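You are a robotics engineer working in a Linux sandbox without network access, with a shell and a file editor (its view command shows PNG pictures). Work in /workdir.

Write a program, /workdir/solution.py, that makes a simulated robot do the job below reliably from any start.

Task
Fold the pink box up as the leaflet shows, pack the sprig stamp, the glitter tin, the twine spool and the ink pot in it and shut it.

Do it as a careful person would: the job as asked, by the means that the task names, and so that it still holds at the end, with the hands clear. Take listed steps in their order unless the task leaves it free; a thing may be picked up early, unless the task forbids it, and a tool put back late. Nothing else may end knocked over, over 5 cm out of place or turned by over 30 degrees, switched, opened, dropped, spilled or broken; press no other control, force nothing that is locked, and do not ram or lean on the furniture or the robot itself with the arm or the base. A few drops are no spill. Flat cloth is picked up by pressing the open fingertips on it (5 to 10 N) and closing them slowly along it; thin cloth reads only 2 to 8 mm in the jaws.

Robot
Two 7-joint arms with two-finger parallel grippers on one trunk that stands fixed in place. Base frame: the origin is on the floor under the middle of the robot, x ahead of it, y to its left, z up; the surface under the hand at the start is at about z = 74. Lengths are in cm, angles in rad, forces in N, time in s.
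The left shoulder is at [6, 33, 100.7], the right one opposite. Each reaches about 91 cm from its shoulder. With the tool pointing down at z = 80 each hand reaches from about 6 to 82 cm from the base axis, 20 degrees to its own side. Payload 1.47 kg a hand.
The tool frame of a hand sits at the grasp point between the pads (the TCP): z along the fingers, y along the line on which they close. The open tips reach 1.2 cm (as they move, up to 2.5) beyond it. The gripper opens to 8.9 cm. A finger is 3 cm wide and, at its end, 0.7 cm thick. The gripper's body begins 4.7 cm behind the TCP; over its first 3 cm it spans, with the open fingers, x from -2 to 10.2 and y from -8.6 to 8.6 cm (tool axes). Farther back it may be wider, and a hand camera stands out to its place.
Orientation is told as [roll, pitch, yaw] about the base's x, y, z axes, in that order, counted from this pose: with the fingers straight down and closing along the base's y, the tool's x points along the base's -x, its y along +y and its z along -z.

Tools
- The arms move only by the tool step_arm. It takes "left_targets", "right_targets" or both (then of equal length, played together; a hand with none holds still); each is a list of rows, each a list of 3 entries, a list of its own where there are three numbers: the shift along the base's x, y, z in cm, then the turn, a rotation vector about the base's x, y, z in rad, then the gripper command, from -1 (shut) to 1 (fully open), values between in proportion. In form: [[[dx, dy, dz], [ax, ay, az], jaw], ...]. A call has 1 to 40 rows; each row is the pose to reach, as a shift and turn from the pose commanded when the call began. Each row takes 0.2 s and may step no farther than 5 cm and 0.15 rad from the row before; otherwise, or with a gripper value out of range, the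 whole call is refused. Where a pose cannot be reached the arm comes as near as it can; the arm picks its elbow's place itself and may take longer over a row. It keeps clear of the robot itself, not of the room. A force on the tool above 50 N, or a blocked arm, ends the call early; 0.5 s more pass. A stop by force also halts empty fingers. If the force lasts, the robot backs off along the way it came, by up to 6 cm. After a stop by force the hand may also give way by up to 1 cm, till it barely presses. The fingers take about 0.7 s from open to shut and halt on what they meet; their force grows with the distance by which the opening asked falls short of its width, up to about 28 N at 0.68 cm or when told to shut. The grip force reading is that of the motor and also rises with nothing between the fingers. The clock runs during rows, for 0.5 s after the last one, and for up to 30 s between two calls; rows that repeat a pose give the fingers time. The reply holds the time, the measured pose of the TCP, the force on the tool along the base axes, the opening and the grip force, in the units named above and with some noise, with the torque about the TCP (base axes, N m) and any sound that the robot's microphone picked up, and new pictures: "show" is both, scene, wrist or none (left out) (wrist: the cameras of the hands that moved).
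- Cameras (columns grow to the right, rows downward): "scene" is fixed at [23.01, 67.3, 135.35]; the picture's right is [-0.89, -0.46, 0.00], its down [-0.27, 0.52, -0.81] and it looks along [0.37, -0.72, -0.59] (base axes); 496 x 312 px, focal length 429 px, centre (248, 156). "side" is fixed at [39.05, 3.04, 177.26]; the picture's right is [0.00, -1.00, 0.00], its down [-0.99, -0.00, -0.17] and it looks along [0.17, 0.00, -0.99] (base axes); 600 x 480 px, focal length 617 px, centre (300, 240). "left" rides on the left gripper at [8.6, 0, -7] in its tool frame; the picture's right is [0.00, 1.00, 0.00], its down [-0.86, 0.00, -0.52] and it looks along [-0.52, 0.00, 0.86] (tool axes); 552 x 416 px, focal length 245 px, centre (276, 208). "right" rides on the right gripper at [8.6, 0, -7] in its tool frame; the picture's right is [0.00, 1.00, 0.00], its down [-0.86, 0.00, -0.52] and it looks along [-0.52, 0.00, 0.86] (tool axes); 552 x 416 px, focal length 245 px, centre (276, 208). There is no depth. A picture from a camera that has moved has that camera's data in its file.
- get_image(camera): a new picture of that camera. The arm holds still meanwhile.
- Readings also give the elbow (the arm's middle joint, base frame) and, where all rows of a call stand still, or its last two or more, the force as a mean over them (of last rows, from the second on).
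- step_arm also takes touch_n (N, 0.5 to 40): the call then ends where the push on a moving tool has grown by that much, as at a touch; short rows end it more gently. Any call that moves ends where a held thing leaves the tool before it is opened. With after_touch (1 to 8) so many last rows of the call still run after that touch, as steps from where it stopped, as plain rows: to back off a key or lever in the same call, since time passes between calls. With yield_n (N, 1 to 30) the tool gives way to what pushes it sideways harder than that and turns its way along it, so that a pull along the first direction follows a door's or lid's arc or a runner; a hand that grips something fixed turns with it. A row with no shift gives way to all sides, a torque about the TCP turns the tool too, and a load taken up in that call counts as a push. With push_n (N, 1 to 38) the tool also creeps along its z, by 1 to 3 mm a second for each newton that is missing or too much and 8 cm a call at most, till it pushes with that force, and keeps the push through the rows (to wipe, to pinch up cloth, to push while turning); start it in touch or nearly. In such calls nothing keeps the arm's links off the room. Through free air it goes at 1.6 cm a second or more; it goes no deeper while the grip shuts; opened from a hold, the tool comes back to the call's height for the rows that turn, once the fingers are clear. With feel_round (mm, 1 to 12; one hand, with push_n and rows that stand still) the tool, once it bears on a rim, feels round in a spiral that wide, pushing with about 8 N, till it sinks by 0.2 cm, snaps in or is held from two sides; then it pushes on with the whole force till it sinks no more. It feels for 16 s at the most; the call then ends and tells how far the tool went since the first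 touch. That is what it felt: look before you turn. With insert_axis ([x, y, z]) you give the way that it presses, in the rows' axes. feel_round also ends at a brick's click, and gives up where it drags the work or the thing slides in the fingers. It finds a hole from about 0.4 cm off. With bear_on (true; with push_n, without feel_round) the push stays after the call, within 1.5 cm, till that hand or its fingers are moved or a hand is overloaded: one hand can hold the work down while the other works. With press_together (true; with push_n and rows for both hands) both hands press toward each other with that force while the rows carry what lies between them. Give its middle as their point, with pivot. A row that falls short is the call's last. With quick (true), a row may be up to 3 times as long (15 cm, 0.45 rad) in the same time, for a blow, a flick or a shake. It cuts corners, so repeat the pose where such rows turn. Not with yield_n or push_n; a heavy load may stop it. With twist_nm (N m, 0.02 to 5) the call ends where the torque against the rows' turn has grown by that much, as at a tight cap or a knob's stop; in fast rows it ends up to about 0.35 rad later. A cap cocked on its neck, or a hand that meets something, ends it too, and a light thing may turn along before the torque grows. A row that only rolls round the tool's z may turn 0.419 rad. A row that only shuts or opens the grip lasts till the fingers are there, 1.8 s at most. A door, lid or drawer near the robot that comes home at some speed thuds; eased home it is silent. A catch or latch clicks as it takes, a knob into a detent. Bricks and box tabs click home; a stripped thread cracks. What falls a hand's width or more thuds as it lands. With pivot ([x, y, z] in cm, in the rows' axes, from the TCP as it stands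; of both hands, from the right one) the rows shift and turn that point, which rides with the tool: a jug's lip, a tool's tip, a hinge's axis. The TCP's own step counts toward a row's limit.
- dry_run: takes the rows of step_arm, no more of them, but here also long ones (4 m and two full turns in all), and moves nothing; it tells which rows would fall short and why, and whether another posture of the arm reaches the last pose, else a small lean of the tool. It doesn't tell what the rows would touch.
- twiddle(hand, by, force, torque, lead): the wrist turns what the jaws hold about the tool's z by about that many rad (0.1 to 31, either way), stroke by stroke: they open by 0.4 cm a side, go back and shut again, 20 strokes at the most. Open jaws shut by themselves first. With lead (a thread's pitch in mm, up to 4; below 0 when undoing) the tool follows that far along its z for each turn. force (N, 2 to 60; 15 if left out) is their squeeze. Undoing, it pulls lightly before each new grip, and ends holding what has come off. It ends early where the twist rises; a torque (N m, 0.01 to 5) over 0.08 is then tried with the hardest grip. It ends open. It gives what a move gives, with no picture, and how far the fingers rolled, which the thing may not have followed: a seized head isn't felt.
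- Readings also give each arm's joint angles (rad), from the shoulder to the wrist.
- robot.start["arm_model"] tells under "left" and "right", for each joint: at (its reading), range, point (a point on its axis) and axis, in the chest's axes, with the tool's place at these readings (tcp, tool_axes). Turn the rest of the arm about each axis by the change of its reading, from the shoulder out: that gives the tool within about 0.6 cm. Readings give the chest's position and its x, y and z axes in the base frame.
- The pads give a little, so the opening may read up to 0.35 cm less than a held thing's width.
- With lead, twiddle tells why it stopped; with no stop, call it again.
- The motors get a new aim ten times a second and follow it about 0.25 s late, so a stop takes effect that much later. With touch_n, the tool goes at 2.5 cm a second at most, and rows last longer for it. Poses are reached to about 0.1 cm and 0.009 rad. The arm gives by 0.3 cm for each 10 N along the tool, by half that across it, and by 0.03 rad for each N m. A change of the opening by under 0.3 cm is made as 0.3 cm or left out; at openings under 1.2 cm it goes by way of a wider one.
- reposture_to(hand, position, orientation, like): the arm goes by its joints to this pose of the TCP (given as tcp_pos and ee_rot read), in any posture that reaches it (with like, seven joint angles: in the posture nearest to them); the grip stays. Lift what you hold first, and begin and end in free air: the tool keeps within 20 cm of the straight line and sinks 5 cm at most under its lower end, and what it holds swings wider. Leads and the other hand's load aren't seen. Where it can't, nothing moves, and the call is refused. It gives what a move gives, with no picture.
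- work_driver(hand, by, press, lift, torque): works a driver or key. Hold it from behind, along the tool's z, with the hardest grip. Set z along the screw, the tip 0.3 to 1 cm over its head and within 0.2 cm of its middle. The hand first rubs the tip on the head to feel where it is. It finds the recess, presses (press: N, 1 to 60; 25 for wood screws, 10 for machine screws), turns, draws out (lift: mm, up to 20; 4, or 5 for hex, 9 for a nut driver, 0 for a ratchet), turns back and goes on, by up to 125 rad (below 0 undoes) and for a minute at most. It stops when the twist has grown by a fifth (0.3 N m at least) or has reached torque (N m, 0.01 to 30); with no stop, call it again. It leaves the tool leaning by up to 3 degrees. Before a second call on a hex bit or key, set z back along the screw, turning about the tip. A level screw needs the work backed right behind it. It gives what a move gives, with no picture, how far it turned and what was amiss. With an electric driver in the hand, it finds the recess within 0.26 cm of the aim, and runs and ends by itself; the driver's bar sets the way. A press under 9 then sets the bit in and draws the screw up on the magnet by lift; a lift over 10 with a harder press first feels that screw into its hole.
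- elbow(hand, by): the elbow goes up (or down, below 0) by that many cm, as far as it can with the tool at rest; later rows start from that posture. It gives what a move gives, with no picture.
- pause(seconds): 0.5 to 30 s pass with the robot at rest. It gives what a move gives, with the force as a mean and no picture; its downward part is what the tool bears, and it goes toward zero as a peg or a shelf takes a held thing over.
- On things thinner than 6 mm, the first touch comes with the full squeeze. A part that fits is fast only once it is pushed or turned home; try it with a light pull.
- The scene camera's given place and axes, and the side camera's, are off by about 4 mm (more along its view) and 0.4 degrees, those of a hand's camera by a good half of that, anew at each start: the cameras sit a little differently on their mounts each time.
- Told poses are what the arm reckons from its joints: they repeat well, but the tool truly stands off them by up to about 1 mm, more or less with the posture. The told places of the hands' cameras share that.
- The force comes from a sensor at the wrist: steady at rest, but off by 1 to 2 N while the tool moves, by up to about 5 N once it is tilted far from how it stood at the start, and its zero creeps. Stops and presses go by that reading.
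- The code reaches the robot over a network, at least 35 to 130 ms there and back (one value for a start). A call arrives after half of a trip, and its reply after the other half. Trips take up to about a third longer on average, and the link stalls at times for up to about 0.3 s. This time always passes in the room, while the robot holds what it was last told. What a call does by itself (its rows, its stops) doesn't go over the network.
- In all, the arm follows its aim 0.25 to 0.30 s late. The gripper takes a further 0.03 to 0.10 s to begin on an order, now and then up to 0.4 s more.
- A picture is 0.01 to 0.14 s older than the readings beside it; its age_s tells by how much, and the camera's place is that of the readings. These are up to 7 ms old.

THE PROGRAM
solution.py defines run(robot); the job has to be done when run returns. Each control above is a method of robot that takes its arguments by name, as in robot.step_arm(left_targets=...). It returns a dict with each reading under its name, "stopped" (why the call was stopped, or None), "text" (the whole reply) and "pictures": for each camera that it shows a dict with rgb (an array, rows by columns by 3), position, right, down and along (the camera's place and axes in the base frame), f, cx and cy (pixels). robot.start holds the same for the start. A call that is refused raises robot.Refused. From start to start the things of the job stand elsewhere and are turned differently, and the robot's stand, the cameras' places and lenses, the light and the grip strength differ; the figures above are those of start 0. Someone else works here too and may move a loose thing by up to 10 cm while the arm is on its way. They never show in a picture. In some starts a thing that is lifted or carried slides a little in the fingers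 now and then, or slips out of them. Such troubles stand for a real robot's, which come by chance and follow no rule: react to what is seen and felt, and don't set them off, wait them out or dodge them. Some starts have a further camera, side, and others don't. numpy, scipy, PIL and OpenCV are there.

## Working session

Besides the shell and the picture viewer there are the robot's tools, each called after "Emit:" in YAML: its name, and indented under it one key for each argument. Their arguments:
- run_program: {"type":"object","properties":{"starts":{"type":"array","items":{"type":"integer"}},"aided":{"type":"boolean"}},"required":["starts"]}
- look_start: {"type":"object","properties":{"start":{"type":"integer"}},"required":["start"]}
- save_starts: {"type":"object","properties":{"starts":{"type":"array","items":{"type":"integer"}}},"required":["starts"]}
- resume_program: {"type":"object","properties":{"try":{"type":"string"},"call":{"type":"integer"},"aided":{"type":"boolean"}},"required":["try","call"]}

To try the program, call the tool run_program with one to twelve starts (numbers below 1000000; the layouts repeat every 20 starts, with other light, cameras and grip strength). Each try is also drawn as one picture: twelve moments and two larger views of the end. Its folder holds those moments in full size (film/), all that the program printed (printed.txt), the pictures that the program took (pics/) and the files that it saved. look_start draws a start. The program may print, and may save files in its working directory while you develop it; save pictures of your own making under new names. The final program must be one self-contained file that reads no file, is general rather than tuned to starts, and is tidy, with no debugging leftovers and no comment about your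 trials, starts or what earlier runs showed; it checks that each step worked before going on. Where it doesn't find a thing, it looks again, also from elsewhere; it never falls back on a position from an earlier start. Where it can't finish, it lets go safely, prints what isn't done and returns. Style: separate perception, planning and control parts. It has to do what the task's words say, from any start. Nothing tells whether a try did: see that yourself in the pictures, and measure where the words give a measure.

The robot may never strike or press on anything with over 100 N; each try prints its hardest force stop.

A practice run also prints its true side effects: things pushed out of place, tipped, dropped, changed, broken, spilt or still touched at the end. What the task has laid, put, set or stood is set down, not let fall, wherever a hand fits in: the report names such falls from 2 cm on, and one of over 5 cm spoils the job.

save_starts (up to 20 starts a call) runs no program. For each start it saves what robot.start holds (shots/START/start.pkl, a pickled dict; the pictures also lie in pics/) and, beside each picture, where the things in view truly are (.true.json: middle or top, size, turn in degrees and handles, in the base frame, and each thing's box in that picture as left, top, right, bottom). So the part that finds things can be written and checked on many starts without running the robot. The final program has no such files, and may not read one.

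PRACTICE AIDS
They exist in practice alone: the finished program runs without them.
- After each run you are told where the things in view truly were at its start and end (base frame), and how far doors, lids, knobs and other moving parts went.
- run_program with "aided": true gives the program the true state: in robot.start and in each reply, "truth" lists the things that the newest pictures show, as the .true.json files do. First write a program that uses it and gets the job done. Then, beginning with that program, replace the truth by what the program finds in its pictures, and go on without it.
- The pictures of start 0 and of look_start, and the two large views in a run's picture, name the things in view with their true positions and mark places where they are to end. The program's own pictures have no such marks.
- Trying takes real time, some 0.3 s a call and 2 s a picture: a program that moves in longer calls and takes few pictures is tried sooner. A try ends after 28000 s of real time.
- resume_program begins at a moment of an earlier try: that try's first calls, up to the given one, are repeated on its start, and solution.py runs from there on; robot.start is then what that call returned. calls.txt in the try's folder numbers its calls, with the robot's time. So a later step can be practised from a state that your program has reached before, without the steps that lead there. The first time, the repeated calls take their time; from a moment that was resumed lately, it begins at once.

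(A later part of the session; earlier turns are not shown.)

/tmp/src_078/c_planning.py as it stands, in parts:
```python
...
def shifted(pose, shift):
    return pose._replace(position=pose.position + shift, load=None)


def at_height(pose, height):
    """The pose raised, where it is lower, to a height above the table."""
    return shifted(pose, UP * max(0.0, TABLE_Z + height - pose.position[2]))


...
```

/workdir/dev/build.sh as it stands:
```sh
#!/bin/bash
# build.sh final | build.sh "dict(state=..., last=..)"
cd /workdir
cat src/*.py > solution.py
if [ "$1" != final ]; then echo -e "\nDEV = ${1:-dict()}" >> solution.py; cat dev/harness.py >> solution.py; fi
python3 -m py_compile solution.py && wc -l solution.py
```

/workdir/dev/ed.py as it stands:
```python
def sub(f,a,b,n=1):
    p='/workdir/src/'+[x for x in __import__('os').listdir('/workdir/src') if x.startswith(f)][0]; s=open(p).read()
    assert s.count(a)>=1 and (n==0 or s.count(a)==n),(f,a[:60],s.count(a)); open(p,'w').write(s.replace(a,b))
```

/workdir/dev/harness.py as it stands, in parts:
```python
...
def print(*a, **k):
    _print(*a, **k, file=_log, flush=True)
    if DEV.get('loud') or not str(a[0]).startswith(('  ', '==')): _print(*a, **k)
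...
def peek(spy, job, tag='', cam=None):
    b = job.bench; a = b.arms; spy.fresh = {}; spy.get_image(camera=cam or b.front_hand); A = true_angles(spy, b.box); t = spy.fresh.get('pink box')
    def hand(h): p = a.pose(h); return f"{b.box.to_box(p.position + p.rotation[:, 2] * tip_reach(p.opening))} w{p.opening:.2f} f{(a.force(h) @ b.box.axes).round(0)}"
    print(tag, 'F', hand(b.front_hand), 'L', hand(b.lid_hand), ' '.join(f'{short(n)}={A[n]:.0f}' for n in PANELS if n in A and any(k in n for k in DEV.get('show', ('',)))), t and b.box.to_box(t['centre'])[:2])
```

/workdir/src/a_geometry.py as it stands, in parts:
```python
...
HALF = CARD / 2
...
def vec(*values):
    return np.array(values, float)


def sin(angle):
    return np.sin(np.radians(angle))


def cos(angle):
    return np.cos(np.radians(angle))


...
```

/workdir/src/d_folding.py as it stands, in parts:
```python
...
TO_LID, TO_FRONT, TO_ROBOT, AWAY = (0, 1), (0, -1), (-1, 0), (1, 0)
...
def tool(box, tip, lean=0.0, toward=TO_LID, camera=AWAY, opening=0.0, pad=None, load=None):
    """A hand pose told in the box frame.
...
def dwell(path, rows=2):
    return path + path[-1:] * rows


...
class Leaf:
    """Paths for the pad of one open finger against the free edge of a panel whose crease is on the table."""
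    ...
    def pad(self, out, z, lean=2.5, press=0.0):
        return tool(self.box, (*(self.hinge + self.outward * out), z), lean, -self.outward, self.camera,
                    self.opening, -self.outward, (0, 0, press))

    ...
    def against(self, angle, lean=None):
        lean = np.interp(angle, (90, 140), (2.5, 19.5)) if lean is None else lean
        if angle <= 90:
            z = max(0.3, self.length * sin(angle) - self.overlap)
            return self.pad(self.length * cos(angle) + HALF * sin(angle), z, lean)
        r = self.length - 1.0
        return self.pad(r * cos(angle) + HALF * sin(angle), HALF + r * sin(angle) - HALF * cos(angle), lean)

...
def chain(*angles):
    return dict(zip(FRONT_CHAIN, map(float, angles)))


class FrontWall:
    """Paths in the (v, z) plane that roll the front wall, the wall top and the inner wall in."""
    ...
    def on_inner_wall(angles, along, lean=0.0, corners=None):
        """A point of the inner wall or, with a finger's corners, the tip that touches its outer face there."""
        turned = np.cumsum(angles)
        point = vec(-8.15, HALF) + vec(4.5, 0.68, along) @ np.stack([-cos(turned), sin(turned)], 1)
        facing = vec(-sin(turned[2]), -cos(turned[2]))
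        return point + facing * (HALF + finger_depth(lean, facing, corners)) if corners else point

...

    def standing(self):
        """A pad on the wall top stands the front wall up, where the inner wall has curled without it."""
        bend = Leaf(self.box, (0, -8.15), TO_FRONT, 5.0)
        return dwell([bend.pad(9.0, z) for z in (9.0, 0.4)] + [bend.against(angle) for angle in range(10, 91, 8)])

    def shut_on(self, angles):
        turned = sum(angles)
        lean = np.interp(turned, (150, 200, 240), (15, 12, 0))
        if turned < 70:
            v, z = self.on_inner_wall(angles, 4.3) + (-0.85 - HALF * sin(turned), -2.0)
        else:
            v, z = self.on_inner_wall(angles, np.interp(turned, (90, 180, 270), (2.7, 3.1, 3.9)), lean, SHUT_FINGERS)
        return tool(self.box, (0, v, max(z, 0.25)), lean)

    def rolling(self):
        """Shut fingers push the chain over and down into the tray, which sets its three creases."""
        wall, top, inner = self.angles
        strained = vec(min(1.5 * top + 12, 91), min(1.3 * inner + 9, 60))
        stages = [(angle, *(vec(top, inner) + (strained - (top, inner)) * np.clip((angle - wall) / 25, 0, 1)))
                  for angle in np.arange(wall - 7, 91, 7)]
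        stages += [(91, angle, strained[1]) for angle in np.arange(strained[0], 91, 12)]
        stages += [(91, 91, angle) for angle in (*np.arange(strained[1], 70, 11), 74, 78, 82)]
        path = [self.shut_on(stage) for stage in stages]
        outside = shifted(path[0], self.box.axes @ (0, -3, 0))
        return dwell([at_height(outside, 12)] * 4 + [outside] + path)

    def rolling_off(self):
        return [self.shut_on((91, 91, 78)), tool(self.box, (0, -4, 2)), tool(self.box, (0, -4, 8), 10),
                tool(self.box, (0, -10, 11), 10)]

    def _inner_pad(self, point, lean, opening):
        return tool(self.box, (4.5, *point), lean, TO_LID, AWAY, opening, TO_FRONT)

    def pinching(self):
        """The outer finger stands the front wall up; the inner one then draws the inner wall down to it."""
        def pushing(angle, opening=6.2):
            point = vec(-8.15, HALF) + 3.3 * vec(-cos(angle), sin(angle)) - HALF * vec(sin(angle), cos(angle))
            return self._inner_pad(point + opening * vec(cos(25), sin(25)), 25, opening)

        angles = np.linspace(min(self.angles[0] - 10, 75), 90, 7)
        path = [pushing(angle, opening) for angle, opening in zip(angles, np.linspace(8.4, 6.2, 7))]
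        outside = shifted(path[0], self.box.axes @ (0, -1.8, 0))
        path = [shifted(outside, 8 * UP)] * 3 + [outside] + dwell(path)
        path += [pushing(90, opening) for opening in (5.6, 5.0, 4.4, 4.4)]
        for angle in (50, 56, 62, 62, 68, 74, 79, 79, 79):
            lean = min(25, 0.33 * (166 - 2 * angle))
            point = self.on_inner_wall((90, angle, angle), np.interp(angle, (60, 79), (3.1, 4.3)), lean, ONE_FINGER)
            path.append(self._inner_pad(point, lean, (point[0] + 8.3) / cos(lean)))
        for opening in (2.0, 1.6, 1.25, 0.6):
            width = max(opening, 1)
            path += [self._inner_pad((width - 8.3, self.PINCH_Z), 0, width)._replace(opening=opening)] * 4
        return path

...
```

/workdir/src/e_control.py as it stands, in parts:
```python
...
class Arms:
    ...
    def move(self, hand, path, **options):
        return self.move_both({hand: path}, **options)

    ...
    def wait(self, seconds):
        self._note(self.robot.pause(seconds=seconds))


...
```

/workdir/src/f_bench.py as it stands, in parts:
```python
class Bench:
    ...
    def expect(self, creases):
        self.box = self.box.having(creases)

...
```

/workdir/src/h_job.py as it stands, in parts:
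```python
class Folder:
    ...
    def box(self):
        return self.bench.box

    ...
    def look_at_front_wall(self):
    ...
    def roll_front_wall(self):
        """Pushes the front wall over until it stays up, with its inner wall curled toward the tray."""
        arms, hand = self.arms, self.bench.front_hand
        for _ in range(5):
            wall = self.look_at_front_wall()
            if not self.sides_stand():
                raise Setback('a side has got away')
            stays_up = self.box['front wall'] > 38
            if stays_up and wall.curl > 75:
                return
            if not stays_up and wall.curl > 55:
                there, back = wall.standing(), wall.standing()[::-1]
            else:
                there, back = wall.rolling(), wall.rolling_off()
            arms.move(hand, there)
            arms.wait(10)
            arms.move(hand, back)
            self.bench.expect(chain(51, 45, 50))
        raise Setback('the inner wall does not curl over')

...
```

```bash
cd /workdir; cat runs/086_start36/log.txt | cut -c1-200
```

```text
== 2 raise the sides and roll the front wall in (call 260, t 538)
   [263] left hand out of reach, approached as far as the arm can: row 1
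   [264] reposture left [ 0.2  -0.33 -0.05  1.97  0.03  1.63 -2.81] 
  survey v2 box [54.3  4.2] 273.0 err uv [0.09 0.04] yaw 0.0 front_wall=47/49 wall_top=57/47 inner_wall=48/44 Fside=52/? Nside=55/55
  look v3 c269 F ag 0.99 sd 0.05 err uv [-0.05 -0.11] yaw 0.0 wall_top=57/47
  survey v5 box [54.   3.8] 271.7 err uv [-0.03  0.12] yaw -0.3 front_wall=33/39 wall_top=59/57 inner_wall=49/51 Fside=53/? Nside=53/53
  look v6 c278 L ag 0.99 sd 0.05 err uv [0.05 0.13] yaw -0.2 
  look v8 c284 F ag 0.99 sd 0.05 err uv [-0.07 -0.14] yaw -0.3 front_wall=39/39 wall_top=62/57 inner_wall=43/51 Fside=55/53 Nside=51/53 ±1 ±2 ±1 ±6 ±8
  look v10 c293 F ag 0.98 sd 0.04 err uv [-0.05 -0.1 ] yaw -0.3 front_wall=14/13 wall_top=32/34 inner_wall=39/39 Fside=54/53 Nside=51/53 ±1 ±2 ±2 ±7 ±6
  look v11 c296 F ag 0.99 sd 0.04 err uv [-0.09 -0.09] yaw -0.2 front_wall=14/13 wall_top=32/34 inner_wall=40/39 Nside=54/53 ±1 ±2 ±7 ±7
  look v12 c305 L ag 1.00 sd 0.07 err uv [ 0.2  -0.01] yaw -0.3 Fside=52/53 Nside=92/92 ±1 ±10
  look v13 c310 F ag 1.00 sd 0.06 err uv [-0.16 -0.1 ] yaw -0.2 front_wall=16/13 wall_top=31/34 inner_wall=40/39 Fside=53/53 ±1 ±2 ±7 ±7
  look v15 c319 F ag 0.97 sd 0.06 err uv [-0.1  -0.13] yaw -0.1 front_wall=13/13 wall_top=38/34 inner_wall=35/39 Fside=95/92 Nside=92/92 ±6 ±1 ±2 ±7 ±6
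  look v17 c328 F ag 0.97 sd 0.06 err uv [-0.04 -0.17] yaw -0.2 front_wall=26/24 wall_top=39/40 inner_wall=45/45 Fside=97/92 Nside=91/92 ±4 ±1 ±1 ±6 ±5
  look v19 c337 F ag 0.98 sd 0.09 err uv [-0.21 -0.17] yaw -0.1 front_wall=26/24 wall_top=40/42 inner_wall=49/47 Fside=94/89 Nside=90/88 Nbe=90/98 ±2 ±1 ±1 ±6 ±6
  look v21 c346 F ag 0.99 sd 0.07 err uv [-0.07 -0.24] yaw -0.5 front_wall=27/25 wall_top=39/45 inner_wall=53/50 Fside=67/66 Fbe=91/103 Nside=88/89 Nbe=90/113 ±0 ±1 ±1 ±6 ±6
Could not raise the sides and roll the front wall in yet: a side has got away
== 2 raise the sides and roll the front wall in (call 350, t 740)
  survey v23 box [53.7  1.1] 272.8 err uv [0.02 0.03] yaw -0.2 front_wall=19/25 wall_top=56/45 inner_wall=43/50 Fside=52/? Nside=54/?
  look v24 c355 F ag 0.98 sd 0.03 err uv [-0.09 -0.17] yaw -0.4 wall_top=56/45 inner_wall=43/50
   [361] right hand out of reach, approached as far as the arm can: row 1
   [362] reposture right [ 0.2  -0.33 -0.04  1.97  0.03  1.63 -2.81] 
  survey v26 box [53.8  3. ] 271.3 err uv [0.15 0.07] yaw 0.3 front_wall=17/25 wall_top=55/45 inner_wall=45/50 Fside=52/? Nside=52/54
  look v27 c366 L ag 0.99 sd 0.03 err uv [0.18 0.06] yaw 0.3 
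  look v29 c372 F ag 0.99 sd 0.05 err uv [-0.03 -0.2 ] yaw 0.4 front_wall=24/25 wall_top=51/45 inner_wall=44/50 Fside=52/51 Nside=53/54 ±1 ±2 ±1 ±6 ±6
  look v30 c375 F ag 0.99 sd 0.04 err uv [-0.09 -0.13] yaw 0.7 front_wall=29/25 wall_top=60/45 inner_wall=40/50 Nside=53/54 ±1 ±3 ±5 ±7
  look v31 c384 L ag 1.00 sd 0.06 err uv [0.19 0.  ] yaw 0.4 wall_top=60/45 inner_wall=40/49 Fside=51/? Nside=92/91 ±1 ±9
  look v32 c389 F ag 0.99 sd 0.05 err uv [-0.06 -0.19] yaw -0.5 front_wall=29/25 wall_top=47/45 inner_wall=43/49 Fside=52/51 ±1 ±3 ±5 ±6
  look v34 c398 F ag 0.97 sd 0.08 err uv [-0.05 -0.23] yaw -0.5 front_wall=25/25 wall_top=52/45 inner_wall=41/49 Fside=91/92 Nside=92/92 ±2 ±1 ±1 ±6 ±6
  look v36 c407 F ag 0.97 sd 0.08 err uv [-0.02 -0.23] yaw -0.5 front_wall=30/28 wall_top=38/41 inner_wall=48/47 Fside=92/92 Nside=91/92 ±2 ±1 ±1 ±6 ±6
  look v38 c416 F ag 0.97 sd 0.14 err uv [-0.25 -0.67] yaw -1.1 front_wall=36/28 wall_top=56/42 inner_wall=33/48 Fside=90/90 Nside=90/88 Nbe=90/97 ±0 ±1 ±2 ±7 ±8
  look v40 c425 F ag 0.96 sd 0.23 err uv [-0.08 -1.71] yaw -0.7 front_wall=50/28 wall_top=53/42 inner_wall=55/48 Fside=92/87 Fbe=91/108 Nside=87/87 Nbe=90/108 ±2 ±1 ±3 ±8 ±8
Could not raise the sides and roll the front wall in yet: the fingers did not close on the front wall
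== 2 raise the sides and roll the front wall in (call 434, t 934)
  survey v42 box [53.8 -2.9] 268.7 err uv [ 0.22 -0.02] yaw -0.3 front_wall=13/? wall_top=48/44 inner_wall=29/29 Fside=57/? Nside=42/46
  look v43 c439 F ag 0.96 sd 0.03 err uv [-0.09 -0.18] yaw 0.0 front_wall=13/19 Fside=57/43 Ffe=90/72
  survey v45 box [54.3  2.8] 269.5 err uv [0.2  0.08] yaw -0.5 front_wall=16/20 wall_top=47/44 inner_wall=28/29 Fside=42/? Ffe=90/72 Nside=44/46
  look v46 c448 L ag 0.99 sd 0.04 err uv [0.21 0.01] yaw -0.4 Ffe=90/72
  look v48 c454 F ag 0.99 sd 0.06 err uv [-0.1  -0.15] yaw -0.3 front_wall=20/20 wall_top=45/44 inner_wall=27/29 Fside=44/43 Ffe=90/72 Nside=46/46 ±1 ±1 ±1 ±5 ±5
  look v49 c457 F ag 0.98 sd 0.07 err uv [-0.14 -0.16] yaw -0.1 front_wall=21/20 wall_top=44/44 inner_wall=29/29 Nside=45/46 ±1 ±2 ±7 ±7
  look v50 c466 L ag 1.00 sd 0.06 err uv [ 0.1  -0.01] yaw -0.2 Fside=46/? Ffe=90/72 Nside=92/91 ±1 ±9
  look v51 c471 F ag 0.99 sd 0.11 err uv [-0.11 -0.11] yaw -0.1 front_wall=22/20 wall_top=43/44 inner_wall=29/29 Fside=43/43 Ffe=90/72 ±1 ±2 ±7 ±7
  look v53 c480 F ag 0.97 sd 0.06 err uv [-0.07 -0.12] yaw -0.2 front_wall=3/-0 wall_top=36/44 inner_wall=35/29 Fside=94/92 Ffe=90/71 Nside=92/92 ±6 ±1 ±2 ±7 ±6
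  look v55 c489 F ag 0.97 sd 0.13 err uv [-0.03 -0.5 ] yaw -0.7 front_wall=23/17 wall_top=65/44 inner_wall=62/38 Fside=86/85 Ffe=90/80 Fbe=91/104 Nside=89/89 Nbe=90/108 ±0 ±1 ±2 ±9 ±10
  look v57 c498 F ag 0.93 sd 0.24 err uv [-0.01 -2.8 ] yaw 0.3 front_wall=53/14 wall_top=55/45 inner_wall=56/39 Fside=55/54 Ffe=90/80 Nside=88/89 Nbe=90/128 ±1 ±1 ±3 ±8 ±8
Could not raise the sides and roll the front wall in yet: a side has got away
   [503] right hand out of reach, approached as far as the arm can: row 1
   [504] reposture right [ 0.21 -0.33 -0.05  1.97  0.03  1.63 -2.81] 
end call 504 t 1086 views 57
```

```bash
cd /workdir; cat > dev/x.py <<'E'
wall = FrontWall(bench.box); print('est', wall.angles)
path = wall.rolling()
arms.move(F, path[:6]); peek(spy, job, 'start')
for k in range(6, len(path), 2):
    arms.move(F, path[k:k+2]); peek(spy, job, f'{k}')
E
dev/build.sh "dict(state='/workdir/runs/086_start36/v015.pkl', snippet='/workdir/dev/x.py', loud=True, show=('wall top','front wall','inner'))"; grep -n "" runs/086_start36/calls.txt | sed -n 315,330p | cut -c1-150
```

```text
2269 solution.py
315:315 650.7 s step_arm
316:316 650.7 s get_image
317:317 650.8 s dry_run
318:318 652.2 s step_arm
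319:319 652.2 s get_image
320:320 658.4 s step_arm
321:321 669.0 s pause
322:322 672.9 s step_arm
323:323 673.0 s dry_run
324:324 675.4 s step_arm
325:325 675.5 s get_image
326:326 675.5 s dry_run
327:327 676.9 s step_arm
328:328 677.0 s get_image
329:329 683.2 s step_arm
330:330 693.7 s pause
```

Emit:
resume_program:
  try: "086_start36"
  call: 319
  aided: true

```text
start 36: the program ran to its end; ended at 669 s after 24 calls; force stops 0; side effects: kit box right back ear is still touched; kit box left back ear is still touched; picture: runs/087_start36/film.png
truly, at the start (base frame, cm): pink box middle [51.3, 2.7, 74.1], turned -151.0 degrees; sprig stamp middle [53.0, -34.4, 75.1], turned 39.0 degrees; pink box inside top [51.4, 2.6, 74.3], turned -151.0 degrees; glitter tin middle [62.7, 27.7, 75.0], turned -153.0 degrees; twine spool middle [82.8, -28.2, 75.0], turned -1.0 degrees; ink pot middle [56.0, 34.1, 75.0], turned 1.0 degrees; pink box inner wall middle [43.8, 16.3, 74.1], turned to 0.0 degrees (shut 90.0, open 0.0); pink box wall top middle [45.0, 14.1, 74.1], turned to -0.0 degrees (shut 90.0, open 0.0); pink box front wall middle [46.3, 11.8, 74.1], turned to -0.0 degrees (shut 90.0, open 0.0); pink box right back ear middle [46.8, -11.6, 74.1], turned to 0.0 degrees (shut 90.0, open 0.0); pink box right front ear middle [36.6, 6.8, 74.1], turned to -0.0 degrees (shut 90.0, open 0.0); pink box right lid wing middle [52.7, -20.1, 74.1], turned to 0.0 degrees (shut 90.0, open 0.0); pink box left front ear middle [55.7, 17.4, 74.1], turned to -0.0 degrees (shut 90.0, open 0.0); pink box right side middle [41.8, -2.6, 74.1], turned to 0.0 degrees (shut 90.0, open 0.0); pink box left side middle [60.9, 8.0, 74.1], turned to 0.0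 degrees (shut 90.0, open 0.0); pink box lid middle [61.2, -15.0, 74.1], turned to 0.0 degrees (shut 90.0, open 0.0)
truly, at the end (base frame, cm): pink box middle [54.1, 3.9, 74.1], turned -178.0 degrees; sprig stamp middle [44.6, -42.3, 75.1], turned 37.0 degrees; pink box inside top [54.1, 3.7, 74.3], turned -178.0 degrees; glitter tin middle [64.0, 40.8, 75.0], turned -152.0 degrees; twine spool middle [82.8, -28.2, 75.0], turned -1.0 degrees; ink pot middle [56.0, 34.1, 75.0], turned 1.0 degrees; pink box back wall middle [54.4, -6.6, 74.1], turned to 0.0 degrees (shut 90.0, open 0.0); pink box front wall middle [53.8, 14.1, 75.1], turned to 23.8 degrees (shut 90.0, open 0.0); pink box right back ear middle [48.3, -4.4, 76.3], turned to 84.9 degrees (shut 90.0, open 0.0); pink box inner wall middle [53.7, 15.3, 78.5], turned to 49.6 degrees (shut 90.0, open 0.0); pink box right front ear middle [48.1, 11.5, 76.3], turned to 89.1 degrees (shut 90.0, open 0.0); pink box left front ear middle [59.5, 11.9, 76.3], turned to 89.7 degrees (shut 90.0, open 0.0); pink box left back ear middle [60.4, -4.0, 76.3], turned to 85.3 degrees (shut 90.0, open 0.0); pink box wall top middle [53.7, 16.2, 76.3], turned to 45.7 degrees (shut 90.0, open 0.0); pink box right side middle [45.5, 3.6, 76.4], turned to 92.0 degrees (shut 90.0, open 0.0); pink box left side middle [62.6, 4.1, 76.4], turned to 92.0 degrees (shut 90.0, open 0.0)
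truly, parts that move: pink box inner wall turns from 90 (shut) to 0 (open) degrees: 0 at the start, 0 to 62.1 on the way, 49.6 at the end; pink box wall top turns from 90 (shut) to 0 (open) degrees: -0 at the start, -0 to 64.7 on the way, 45.7 at the end; pink box front wall turns from 90 (shut) to 0 (open) degrees: -0 at the start, -0 to 49.2 on the way, 23.8 at the end; pink box right back ear turns from 90 (shut) to 0 (open) degrees: 0 at the start, 0 to 86.6 on the way, 84.9 at the end; pink box right front ear turns from 90 (shut) to 0 (open) degrees: -0 at the start, -0 to 96.9 on the way, 89.1 at the end; pink box right lid wing turns from 90 (shut) to 0 (open) degrees: 0 at the start, 0 to 0 on the way, 0 at the end; pink box left front ear turns from 90 (shut) to 0 (open) degrees: -0 at the start, -0 to 96.9 on the way, 89.7 at the end; pink box right side turns from 90 (shut) to 0 (open) degrees: 0 at the start, 0 to 92 on the way, 92 at the end
est [np.float64(12.715765358899997), np.float64(37.65857869126326), np.float64(34.81912482235491)]
start F [ -0.02 -15.16   3.36] w0.00 f[-0.  0. -0.] L [-0.53  8.02  2.65] w8.89 f[ 2.  0. 13.] front_wall=13 wall_top=34 inner_wall=39 [0.1  0.13]
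6 F [  0.   -12.86   5.26] w0.00 f[-0.  0. -0.] L [-0.53  8.02  2.65] w8.89 f[ 1.  1. 13.] front_wall=20 wall_top=40 inner_wall=43 [0.1  0.13]
8 F [-0.01 -9.59  5.18] w0.00 f[-0. -1.  0.] L [-0.53  8.02  2.65] w8.89 f[ 1.  0. 12.] front_wall=36 wall_top=55 inner_wall=54 [0.1  0.13]
10 F [-0.04 -8.01  4.87] w0.00 f[-1. -1.  0.] L [-0.53  8.03  2.64] w8.89 f[ 1.  0. 13.] front_wall=39 wall_top=63 inner_wall=61 [0.1  0.13]
12 F [ 0.04 -6.98  4.92] w0.00 f[ 0. -3.  3.] L [-0.53  8.03  2.64] w8.89 f[ 1.  1. 13.] front_wall=38 wall_top=64 inner_wall=62 [0.1  0.13]
14 F [-0.02 -5.5   4.32] w0.00 f[ 0.  0. -0.] L [-0.54  8.04  2.63] w8.89 f[ 1.  1. 13.] front_wall=24 wall_top=46 inner_wall=50 [0.1  0.13]
16 F [-0.08 -4.37  3.6 ] w0.00 f[-0. -0. -0.] L [-0.54  8.04  2.63] w8.89 f[ 1.  1. 13.] front_wall=24 wall_top=46 inner_wall=50 [0.1  0.13]
18 F [-0.05 -4.51  2.74] w0.00 f[-0.  0. -0.] L [-0.54  8.03  2.63] w8.89 f[ 1.  1. 13.] front_wall=24 wall_top=46 inner_wall=50 [0.1  0.13]
20 F [-0.07 -4.96  1.63] w0.00 f[-0. -0. -0.] L [-0.53  8.03  2.62] w8.89 f[ 2.  0. 12.] front_wall=24 wall_top=46 inner_wall=50 [0.1  0.13]
22 F [-0.01 -5.46  1.09] w0.00 f[-0.  0.  0.] L [-0.53  8.03  2.62] w8.89 f[ 2.  1. 12.] front_wall=24 wall_top=46 inner_wall=50 [0.1  0.13]
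24 F [-0.08 -5.61  1.  ] w0.00 f[-0.  0. -0.] L [-0.53  8.03  2.62] w8.89 f[ 1.  1. 12.] front_wall=24 wall_top=46 inner_wall=50 [0.1  0.13]
26 F [-0.08 -5.61  1.  ] w0.00 f[-0.  0. -0.] L [-0.53  8.03  2.62] w8.89 f[ 1.  1. 12.] front_wall=24 wall_top=46 inner_wall=50 [0.1  0.13]
```

```bash
cd /workdir; cat > /tmp/e1.py <<'E'
exec(open('/workdir/dev/ed.py').read())
sub('d', '''        """A pad on the wall top stands the front wall up, where the inner wall has curled without it."""
        bend = Leaf(self.box, (0, -8.15), TO_FRONT, 5.0)
        return dwell([bend.pad(9.0, z) for z in (9.0, 0.4)] + [bend.against(angle) for angle in range(10, 91, 8)])
''', '''        """Shut fingers on the wall top stand the front wall up, where the inner wall has curled without it."""
        def pushing(angle, gap=0.0):
            v = min(self.on_inner_wall((angle, top, 0), 0)[0], -8.15 - 4.5 * cos(angle))
            return tool(self.box, (0, v - 1.25 - gap, np.clip(0.09 * (angle - 3), 0.3, 3.0)), 15)

        wall, top, _ = self.angles
        outside = pushing(wall - 12, 3.0)
        return dwell([at_height(outside, 12), outside, pushing(wall - 12, 0.6)]
                     + [pushing(angle) for angle in np.linspace(wall, 90, 14)])
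''')
E
python3 /tmp/e1.py; cat > dev/x.py <<'E'
wall = FrontWall(bench.box)
path = wall.standing()
arms.move(F, path[:3]); peek(spy, job, 'start')
for k in range(3, len(path), 3):
    arms.move(F, path[k:k+3]); peek(spy, job, f'{k}')
arms.wait(10); arms.move(F, path[::-1]); peek(spy, job, 'off')
bench.expect(chain(51, 45, 50))
wall = folder.look_at_front_wall()
path = wall.rolling()
arms.move(F, path[:6])
for k in range(6, len(path), 3):
    arms.move(F, path[k:k+3]); peek(spy, job, f'r{k}')
arms.wait(10); arms.move(F, wall.rolling_off()); peek(spy, job, 'off')
E
dev/build.sh "dict(state='/workdir/runs/086_start36/v015.pkl', snippet='/workdir/dev/x.py', loud=True, show=('wall top','front wall','inner'))"
```

```text
2275 solution.py
```

Emit:
resume_program:
  try: "086_start36"
  call: 319
  aided: true

```text
start 36: the program ran to its end; ended at 707 s after 39 calls; force stops 0; side effects: none; picture: runs/088_start36/film.png
truly, at the start (base frame, cm): pink box middle [51.3, 2.7, 74.1], turned -151.0 degrees; sprig stamp middle [53.0, -34.4, 75.1], turned 39.0 degrees; pink box inside top [51.4, 2.6, 74.3], turned -151.0 degrees; glitter tin middle [62.7, 27.7, 75.0], turned -153.0 degrees; twine spool middle [82.8, -28.2, 75.0], turned -1.0 degrees; ink pot middle [56.0, 34.1, 75.0], turned 1.0 degrees; pink box inner wall middle [43.8, 16.3, 74.1], turned to 0.0 degrees (shut 90.0, open 0.0); pink box wall top middle [45.0, 14.1, 74.1], turned to -0.0 degrees (shut 90.0, open 0.0); pink box front wall middle [46.3, 11.8, 74.1], turned to -0.0 degrees (shut 90.0, open 0.0); pink box right back ear middle [46.8, -11.6, 74.1], turned to 0.0 degrees (shut 90.0, open 0.0); pink box right front ear middle [36.6, 6.8, 74.1], turned to -0.0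 degrees (shut 90.0, open 0.0); pink box right lid wing middle [52.7, -20.1, 74.1], turned to 0.0 degrees (shut 90.0, open 0.0); pink box left front ear middle [55.7, 17.4, 74.1], turned to -0.0 degrees (shut 90.0, open 0.0); pink box right side middle [41.8, -2.6, 74.1], turned to 0.0 degrees (shut 90.0, open 0.0); pink box left side middle [60.9, 8.0, 74.1], turned to 0.0 degrees (shut 90.0, open 0.0); pink box lid middle [61.2, -15.0, 74.1], turned to 0.0 degrees (shut 90.0, open 0.0)
truly, at the end (base frame, cm): pink box middle [53.4, -5.4, 74.2], turned 176.0 degrees; sprig stamp middle [44.6, -42.3, 75.1], turned 37.0 degrees; pink box inside top [53.4, -5.5, 74.3], turned 176.0 degrees; glitter tin middle [64.0, 40.8, 75.0], turned -152.0 degrees; twine spool middle [82.8, -28.2, 75.0], turned -1.0 degrees; ink pot middle [56.0, 34.1, 75.0], turned 1.0 degrees; pink box front wall middle [54.0, 5.0, 74.7], turned to 13.9 degrees (shut 90.0, open 0.0); pink box right side middle [43.4, -4.7, 76.0], turned to 53.6 degrees (shut 90.0, open 0.0); pink box left side middle [63.4, -6.0, 76.0], turned to 53.6 degrees (shut 90.0, open 0.0); pink box right front ear middle [46.2, 3.0, 77.7], turned to 89.5 degrees (shut 90.0, open 0.0); pink box left front ear middle [61.6, 2.0, 77.7], turned to 89.4 degrees (shut 90.0, open 0.0); pink box inner wall middle [54.1, 6.6, 77.9], turned to 52.6 degrees (shut 90.0, open 0.0); pink box wall top middle [54.2, 7.3, 75.5], turned to 45.7 degrees (shut 90.0, open 0.0); pink box back wall middle [52.7, -15.8, 74.2], turned to -0.1 degrees (shut 90.0, open 0.0); pink box right back ear middle [45.0, -12.6, 77.5], turned to 90.5 degrees (shut 90.0, open 0.0); pink box left back ear middle [60.8, -13.6, 77.5], turned to 91.0 degrees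 (shut 90.0, open 0.0)
truly, parts that move: pink box inner wall turns from 90 (shut) to 0 (open) degrees: 0 at the start, 0 to 90 on the way, 52.6 at the end; pink box wall top turns from 90 (shut) to 0 (open) degrees: -0 at the start, -0 to 84.4 on the way, 45.7 at the end; pink box front wall turns from 90 (shut) to 0 (open) degrees: -0 at the start, -0 to 32.6 on the way, 13.9 at the end; pink box right back ear turns from 90 (shut) to 0 (open) degrees: 0 at the start, 0 to 144.6 on the way, 90.5 at the end; pink box right front ear turns from 90 (shut) to 0 (open) degrees: -0 at the start, -0 to 89.5 on the way, 89.5 at the end; pink box right lid wing turns from 90 (shut) to 0 (open) degrees: 0 at the start, 0 to 0 on the way, 0 at the end; pink box left front ear turns from 90 (shut) to 0 (open) degrees: -0 at the start, -0 to 91.9 on the way, 89.4 at the end; pink box right side turns from 90 (shut) to 0 (open) degrees: 0 at the start, 0 to 92 on the way, 53.6 at the end
start F [ -0.   -15.02   0.29] w0.00 f[-0.  0. -0.] L [-0.52  8.04  2.65] w8.89 f[ 1.  1. 13.] front_wall=13 wall_top=34 inner_wall=39 [0.1  0.13]
3 F [ -0.02 -13.84   1.9 ] w0.00 f[-0. -0. -0.] L [-0.52  8.04  2.65] w8.89 f[ 2.  1. 13.] front_wall=18 wall_top=37 inner_wall=41 [0.1  0.13]
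6 F [  0.   -12.89   2.99] w0.00 f[ 0. -1.  0.] L [-0.52  8.04  2.65] w8.89 f[ 2.  0. 13.] front_wall=24 wall_top=45 inner_wall=46 [0.1  0.13]
9 F [ -0.08 -11.98   3.08] w0.00 f[-1. -5.  4.] L [-0.52  8.05  2.65] w8.89 f[ 1.  1. 13.] front_wall=28 wall_top=72 inner_wall=53 [0.1  0.13]
12 F [ -0.03 -10.73   3.15] w0.00 f[-1. -6.  5.] L [-0.54  8.12  2.54] w8.89 f[ 2.  1. 11.] front_wall=27 wall_top=75 inner_wall=54 [0.07 1.03]
15 F [-0.08 -9.5   3.07] w0.00 f[ 0. -3.  2.] L [-0.84  8.09  2.16] w8.89 f[-0.  0.  7.] front_wall=24 wall_top=74 inner_wall=58 [0.13 2.23]
18 F [-0.08 -9.49  3.07] w0.00 f[ 0. -3.  2.] L [-0.84  8.09  2.16] w8.89 f[-0.  0.  7.] front_wall=24 wall_top=74 inner_wall=58 [0.13 2.23]
off F [ -0.05 -17.5    9.64] w0.00 f[-0.  0. -0.] L [-0.83  8.08  2.16] w8.89 f[-0. -0.  7.] front_wall=17 wall_top=46 inner_wall=50 [0.13 2.33]
  look v2 c342 F ag 0.97 sd 0.15 err uv [-0.02 -0.45] yaw -0.6 front_wall=21/17 wall_top=49/46 inner_wall=51/50 Fside=88/92 Fbe=91/106 Nside=90/91 Nbe=90/110 ±1 ±1 ±2 ±6 ±8
r6 F [-0.03 -8.97  4.6 ] w0.00 f[-0. -0.  1.] L [-1.    6.18  2.15] w8.89 f[ 0. -0.  6.] front_wall=31 wall_top=63 inner_wall=61 [0.02 0.45]
r9 F [ 0.36 -7.22  4.36] w0.00 f[-0. -5. 11.] L [-0.96  6.28  2.09] w8.79 f[3. 0. 6.] front_wall=33 wall_top=66 inner_wall=62 [0.06 1.86]
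r12 F [ 0.46 -5.64  4.13] w0.00 f[-3. -5. 20.] L [-1.19  6.27  1.71] w8.89 f[ 2. -1.  0.] front_wall=25 wall_top=69 inner_wall=62 [-0.33  3.94]
r15 F [ 0.41 -4.99  3.03] w0.00 f[4. 0. 4.] L [-1.22  6.3   1.69] w8.89 f[ 1.  0. -0.] front_wall=8 wall_top=84 inner_wall=80 [-0.96  4.82]
r18 F [ 0.09 -5.46  1.26] w0.00 f[-0.  2.  3.] L [-1.19  6.31  1.68] w8.89 f[ 1.  0. -0.] front_wall=0 wall_top=84 inner_wall=90 [-0.86  4.82]
r21 F [ 0.09 -5.48  1.25] w0.00 f[-0.  2.  3.] L [-1.19  6.31  1.68] w8.89 f[ 1. -0. -0.] front_wall=0 wall_top=84 inner_wall=90 [-0.86  4.82]
off F [  0.   -10.02  10.95] w0.00 f[-0.  0. -0.] L [-1.18  6.32  1.67] w8.89 f[ 1.  0. -1.] front_wall=14 wall_top=46 inner_wall=53 [-1.08  7.51]
```

```bash
cd /workdir; cat > /tmp/e1.py <<'E'
exec(open('/workdir/dev/ed.py').read())
s=open('/workdir/src/d_folding.py').read()
a=s.index('    def standing(self):'); b=s.index('    def shut_on(self, angles):')
open('/workdir/src/d_folding.py','w').write(s[:a]+s[b:])
sub('d', "strained = vec(min(1.5 * top + 12, 91), min(1.3 * inner + 9, 60))", "strained = vec(min(top + 19, 91), min(inner + 13, 60))")
sub('d', '''        """The outer finger stands the front wall up; the inner one then draws the inner wall down to it."""
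        def pushing(angle, opening=6.2):
            point = vec(-8.15, HALF) + 3.3 * vec(-cos(angle), sin(angle)) - HALF * vec(sin(angle), cos(angle))
            return self._inner_pad(point + opening * vec(cos(25), sin(25)), 25, opening)

        angles = np.linspace(min(self.angles[0] - 10, 75), 90, 7)
        path = [pushing(angle, opening) for angle, opening in zip(angles, np.linspace(8.4, 6.2, 7))]
        outside = shifted(path[0], self.box.axes @ (0, -1.8, 0))
''', '''        """The outer finger stands the front wall up; the inner one then draws the inner wall down to it.

        Under a wall that lies low the outer finger leans more, or it would only shove the box along.
        """
        def pushing(angle, opening):
            lean, along = np.interp(angle, (20, 42), (45, 25)), np.interp(angle, (20, 42), (3.9, 3.3))
            point = vec(-8.15, HALF) + along * vec(-cos(angle), sin(angle)) - HALF * vec(sin(angle), cos(angle))
            return self._inner_pad(point + opening * vec(cos(lean), sin(lean)), lean, opening)

        start = np.clip(self.angles[0] - 10, 9, 75)
        path = [pushing(angle, np.interp(angle, (max(start, 40), 90), (8.4, 6.2)))
                for angle in np.linspace(start, 90, 2 + int((90 - start) / 9))]
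        outside = shifted(path[0], self.box.axes @ (0, -np.interp(start, (20, 40), (3.0, 1.8)), 0))
''')
sub('h', '''        """Pushes the front wall over until it stays up, with its inner wall curled toward the tray."""
        arms, hand = self.arms, self.bench.front_hand
        for _ in range(5):
''', '''        """Pushes the front wall over until its inner wall stays curled toward the tray."""
        arms, hand = self.arms, self.bench.front_hand
        for attempt in range(4):
''')
sub('h', '''            stays_up = self.box['front wall'] > 38
            if stays_up and wall.curl > 75:
                return
            if not stays_up and wall.curl > 55:
                there, back = wall.standing(), wall.standing()[::-1]
            else:
                there, back = wall.rolling(), wall.rolling_off()
            arms.move(hand, there)
            arms.wait(10)
            arms.move(hand, back)
''', '''            if wall.curl > (75 if attempt else 85):
                return
            arms.move(hand, wall.rolling())
            arms.wait(10)
            arms.move(hand, wall.rolling_off())
''')
E
python3 /tmp/e1.py; cat > dev/x.py <<'E'
wall = FrontWall(bench.box)
path = wall.rolling()
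arms.move(F, path[:6])
for k in range(6, len(path), 4):
    arms.move(F, path[k:k+4]); peek(spy, job, f'r{k}')
arms.wait(10); arms.move(F, wall.rolling_off()); peek(spy, job, 'off')
bench.expect(chain(51, 45, 50))
wall = folder.look_at_front_wall()
path = wall.pinching()
arms.move(F, path[:5]); peek(spy, job, 'p')
for k in range(5, len(path), 4):
    arms.move(F, path[k:k+4]); peek(spy, job, f'p{k}')
E
dev/build.sh "dict(state='/workdir/runs/086_start36/v015.pkl', snippet='/workdir/dev/x.py', loud=True, show=('wall top','front wall','inner'))"
```

```text
2264 solution.py
```

Emit:
resume_program:
  try: "086_start36"
  call: 319
  aided: true

```text
start 36: the program ran to its end; ended at 703 s after 45 calls; force stops 0; side effects: kit box front is still touched; kit box inner is still touched; kit box right back ear is still touched; kit box left back ear is still touched; picture: runs/089_start36/film.png
truly, at the start (base frame, cm): pink box middle [51.3, 2.7, 74.1], turned -151.0 degrees; sprig stamp middle [53.0, -34.4, 75.1], turned 39.0 degrees; pink box inside top [51.4, 2.6, 74.3], turned -151.0 degrees; glitter tin middle [62.7, 27.7, 75.0], turned -153.0 degrees; twine spool middle [82.8, -28.2, 75.0], turned -1.0 degrees; ink pot middle [56.0, 34.1, 75.0], turned 1.0 degrees; pink box inner wall middle [43.8, 16.3, 74.1], turned to 0.0 degrees (shut 90.0, open 0.0); pink box wall top middle [45.0, 14.1, 74.1], turned to -0.0 degrees (shut 90.0, open 0.0); pink box front wall middle [46.3, 11.8, 74.1], turned to -0.0 degrees (shut 90.0, open 0.0); pink box right back ear middle [46.8, -11.6, 74.1], turned to 0.0 degrees (shut 90.0, open 0.0); pink box right front ear middle [36.6, 6.8, 74.1], turned to -0.0 degrees (shut 90.0, open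 0.0); pink box right lid wing middle [52.7, -20.1, 74.1], turned to 0.0 degrees (shut 90.0, open 0.0); pink box left front ear middle [55.7, 17.4, 74.1], turned to -0.0 degrees (shut 90.0, open 0.0); pink box right side middle [41.8, -2.6, 74.1], turned to 0.0 degrees (shut 90.0, open 0.0); pink box left side middle [60.9, 8.0, 74.1], turned to 0.0 degrees (shut 90.0, open 0.0); pink box lid middle [61.2, -15.0, 74.1], turned to 0.0 degrees (shut 90.0, open 0.0)
truly, at the end (base frame, cm): pink box middle [54.1, 4.0, 74.1], turned -178.0 degrees; sprig stamp middle [44.6, -42.3, 75.1], turned 37.0 degrees; pink box inside top [54.1, 3.8, 74.3], turned -178.0 degrees; glitter tin middle [64.0, 40.8, 75.0], turned -152.0 degrees; twine spool middle [82.8, -28.2, 75.0], turned -1.0 degrees; ink pot middle [56.0, 34.1, 75.0], turned 1.0 degrees; pink box left front ear middle [59.5, 12.0, 76.3], turned to 89.6 degrees (shut 90.0, open 0.0); pink box back wall middle [54.5, -6.5, 74.2], turned to 0.0 degrees (shut 90.0, open 0.0); pink box inner wall middle [53.8, 11.5, 76.7], turned to 110.4 degrees (shut 90.0, open 0.0); pink box front wall middle [53.8, 12.1, 76.4], turned to 90.0 degrees (shut 90.0, open 0.0); pink box wall top middle [53.8, 11.8, 78.8], turned to 69.7 degrees (shut 90.0, open 0.0); pink box right back ear middle [48.4, -4.5, 76.3], turned to 81.4 degrees (shut 90.0, open 0.0); pink box left back ear middle [60.5, -3.9, 76.3], turned to 83.1 degrees (shut 90.0, open 0.0); pink box left side middle [62.7, 4.3, 76.4], turned to 91.9 degrees (shut 90.0, open 0.0); pink box right front ear middle [48.1, 11.6, 76.3], turned to 89.6 degrees (shut 90.0, open 0.0); pink box right side middle [45.6, 3.6, 76.4], turned to 92.0 degrees (shut 90.0, open 0.0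)
truly, parts that move: pink box inner wall turns from 90 (shut) to 0 (open) degrees: 0 at the start, 0 to 110.4 on the way, 110.4 at the end; pink box wall top turns from 90 (shut) to 0 (open) degrees: -0 at the start, -0 to 74.7 on the way, 69.7 at the end; pink box front wall turns from 90 (shut) to 0 (open) degrees: -0 at the start, -0 to 90 on the way, 90 at the end; pink box right back ear turns from 90 (shut) to 0 (open) degrees: 0 at the start, 0 to 85.6 on the way, 81.4 at the end; pink box right front ear turns from 90 (shut) to 0 (open) degrees: -0 at the start, -0 to 89.6 on the way, 89.6 at the end; pink box right lid wing turns from 90 (shut) to 0 (open) degrees: 0 at the start, 0 to 0 on the way, 0 at the end; pink box left front ear turns from 90 (shut) to 0 (open) degrees: -0 at the start, -0 to 89.7 on the way, 89.6 at the end; pink box right side turns from 90 (shut) to 0 (open) degrees: 0 at the start, 0 to 92 on the way, 92 at the end
f[-0. -0. -0.] L [-0.53  8.03  2.66] w8.89 f[ 1.  0. 13.] front_wall=24 wall_top=46 inner_wall=50 [0.1  0.13]
r18 F [ 0.02 -4.66  2.42] w0.00 f[-0.  0. -0.] L [-0.53  8.03  2.66] w8.89 f[ 1.  0. 13.] front_wall=24 wall_top=46 inner_wall=50 [0.1  0.13]
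r22 F [-0.04 -5.49  1.15] w0.00 f[-0.  0. -0.] L [-0.53  8.03  2.66] w8.89 f[ 1.  1. 13.] front_wall=24 wall_top=46 inner_wall=50 [0.1  0.13]
r26 F [ 0.04 -5.65  1.01] w0.00 f[-0.  0. -0.] L [-0.53  8.03  2.66] w8.89 f[ 1.  0. 13.] front_wall=24 wall_top=46 inner_wall=50 [0.1  0.13]
off F [ -0.04 -10.08  11.05] w0.00 f[-0.  0. -0.] L [-0.53  8.04  2.64] w8.89 f[ 1.  1. 13.] front_wall=24 wall_top=46 inner_wall=50 [0.1  0.13]
  look v2 c341 F ag 0.97 sd 0.07 err uv [-0.09 -0.21] yaw -0.2 front_wall=24/24 wall_top=50/46 inner_wall=45/50 Fside=98/92 Nside=92/92 ±7 ±1 ±1 ±6 ±6
p F [ 4.45 -8.99  3.98] w8.37 f[ 0. -0. -0.] L [-0.54  8.12  2.62] w8.89 f[ 1.  0. 13.] front_wall=24 wall_top=46 inner_wall=50 [0.09 0.21]
p5 F [ 4.52 -6.96  4.25] w8.03 f[-0. -2. -0.] L [-0.55  8.16  2.58] w8.89 f[ 1.  1. 12.] front_wall=47 wall_top=46 inner_wall=50 [0.08 0.31]
p9 F [ 4.48 -6.11  4.8 ] w6.68 f[ 0. -3.  0.] L [-0.55  8.2   2.57] w8.89 f[ 1.  1. 13.] front_wall=68 wall_top=46 inner_wall=50 [0.08 0.31]
p13 F [ 4.48 -5.95  4.65] w5.59 f[ 0. -3.  0.] L [-0.56  8.17  2.57] w8.89 f[ 1.  1. 12.] front_wall=79 wall_top=46 inner_wall=50 [0.08 0.31]
p17 F [ 4.48 -6.53  3.99] w3.93 f[-1. -2.  1.] L [-0.57  8.11  2.57] w8.89 f[ 1.  0. 12.] front_wall=83 wall_top=53 inner_wall=52 [0.08 0.31]
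p21 F [ 4.58 -6.57  2.41] w3.35 f[-0. -1.  4.] L [-0.56  8.12  2.57] w8.89 f[ 1.  0. 12.] front_wall=83 wall_top=62 inner_wall=74 [0.08 0.31]
   [354] stopped in row 3 (left hand): the held thing left the tool; the commanded pose is now the measured one
p25 F [ 4.42 -6.9   0.86] w2.55 f[-3.  1.  3.] L [-0.55  8.13  2.52] w8.89 f[ 1.  0. 15.] front_wall=88 wall_top=73 inner_wall=84 [0.09 0.21]
p29 F [ 4.51 -7.25  0.74] w1.87 f[0. 2. 1.] L [-0.89  8.22  2.22] w8.89 f[ 0.  0. 12.] front_wall=89 wall_top=75 inner_wall=93 [0.09 0.21]
p33 F [ 4.51 -7.34  0.67] w1.69 f[1. 3. 1.] L [-0.89  8.22  2.21] w8.89 f[ 0.  0. 13.] front_wall=89 wall_top=75 inner_wall=96 [0.09 0.21]
p37 F [ 4.5  -7.43  0.66] w1.48 f[0. 4. 1.] L [-0.89  8.23  2.21] w8.89 f[ 0.  0. 12.] front_wall=89 wall_top=72 inner_wall=101 [0.09 0.21]
p41 F [ 4.5  -7.73  0.67] w0.96 f[-1.  2.  2.] L [-0.89  8.24  2.19] w8.89 f[ 1.  0. 12.] front_wall=90 wall_top=70 inner_wall=110 [0.09 0.11]
```

```bash
cd /workdir
dev/build.sh "dict(state='/workdir/runs/082_start36/v046.pkl', then=2, retries=2)"
```

```text
2264 solution.py
```

Emit:
resume_program:
  try: "082_start36"
  call: 259
  aided: true

```text
start 36: the program ran to its end; ended at 1169 s after 345 calls; force stops 0; side effects: none; picture: runs/090_start36/film.png
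truly, at the start (base frame, cm): pink box middle [51.3, 2.7, 74.1], turned -151.0 degrees; sprig stamp middle [53.0, -34.4, 75.1], turned 39.0 degrees; pink box inside top [51.4, 2.6, 74.3], turned -151.0 degrees; glitter tin middle [62.7, 27.7, 75.0], turned -153.0 degrees; twine spool middle [82.8, -28.2, 75.0], turned -1.0 degrees; ink pot middle [56.0, 34.1, 75.0], turned 1.0 degrees; pink box inner wall middle [43.8, 16.3, 74.1], turned to 0.0 degrees (shut 90.0, open 0.0); pink box wall top middle [45.0, 14.1, 74.1], turned to -0.0 degrees (shut 90.0, open 0.0); pink box front wall middle [46.3, 11.8, 74.1], turned to -0.0 degrees (shut 90.0, open 0.0); pink box right back ear middle [46.8, -11.6, 74.1], turned to 0.0 degrees (shut 90.0, open 0.0); pink box right front ear middle [36.6, 6.8, 74.1], turned to -0.0 degrees (shut 90.0, open 0.0); pink box right lid wing middle [52.7, -20.1, 74.1], turned to 0.0 degrees (shut 90.0, open 0.0); pink box left front ear middle [55.7, 17.4, 74.1], turned to -0.0 degrees (shut 90.0, open 0.0); pink box right side middle [41.8, -2.6, 74.1], turned to 0.0 degrees (shut 90.0, open 0.0); pink box left side middle [60.9, 8.0, 74.1], turned to 0.0 degrees (shut 90.0, open 0.0); pink box lid middle [61.2, -15.0, 74.1], turned to 0.0 degrees (shut 90.0, open 0.0)
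truly, at the end (base frame, cm): pink box middle [54.9, 5.8, 74.1], turned -178.0 degrees; sprig stamp middle [58.3, 3.1, 75.4], turned 3.0 degrees; pink box inside top [54.9, 5.6, 74.3], turned -178.0 degrees; glitter tin middle [51.4, 2.4, 75.3], turned -128.0 degrees; twine spool middle [51.0, 8.8, 75.3], turned -18.0 degrees; ink pot middle [58.7, 8.6, 75.4], turned 31.0 degrees; pink box wall top middle [54.5, 13.6, 78.7], turned to 87.9 degrees (shut 90.0, open 0.0); pink box right front ear middle [48.7, 13.4, 76.4], turned to 89.6 degrees (shut 90.0, open 0.0); pink box front wall middle [54.5, 13.9, 76.4], turned to 89.3 degrees (shut 90.0, open 0.0); pink box inner wall middle [54.6, 13.2, 76.5], turned to 91.2 degrees (shut 90.0, open 0.0); pink box lid flap middle [54.6, 12.8, 76.3], turned to 84.8 degrees (shut 90.0, open 0.0); pink box right side middle [46.2, 5.4, 76.4], turned to 89.5 degrees (shut 90.0, open 0.0); pink box right lid wing middle [46.8, 4.9, 76.6], turned to 94.4 degrees (shut 90.0, open 0.0); pink box lid middle [54.9, 5.1, 78.4], turned to 94.8 degrees (shut 90.0, open 0.0); pink box left front ear middle [60.3, 13.8, 76.4], turned to 89.6 degrees (shut 90.0, open 0.0); pink box right back ear middle [49.1, -2.3, 76.4], turned to 89.5 degrees (shut 90.0, open 0.0)
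truly, parts that move: pink box inner wall turns from 90 (shut) to 0 (open) degrees: 0 at the start, 0 to 110.4 on the way, 91.2 at the end; pink box wall top turns from 90 (shut) to 0 (open) degrees: -0 at the start, -0 to 94.1 on the way, 87.9 at the end; pink box front wall turns from 90 (shut) to 0 (open) degrees: -0 at the start, -0 to 90.5 on the way, 89.3 at the end; pink box right back ear turns from 90 (shut) to 0 (open) degrees: 0 at the start, 0 to 90.9 on the way, 89.5 at the end; pink box right front ear turns from 90 (shut) to 0 (open) degrees: -0 at the start, -0 to 96.5 on the way, 89.6 at the end; pink box right lid wing turns from 90 (shut) to 0 (open) degrees: 0 at the start, 0 to 158.9 on the way, 94.4 at the end; pink box left front ear turns from 90 (shut) to 0 (open) degrees: -0 at the start, -0 to 96.5 on the way, 89.6 at the end; pink box right side turns from 90 (shut) to 0 (open) degrees: 0 at the start, 0 to 92 on the way, 89.5 at the end
The box is folded, packed and shut.
end call 604 t 1169 views 70
```

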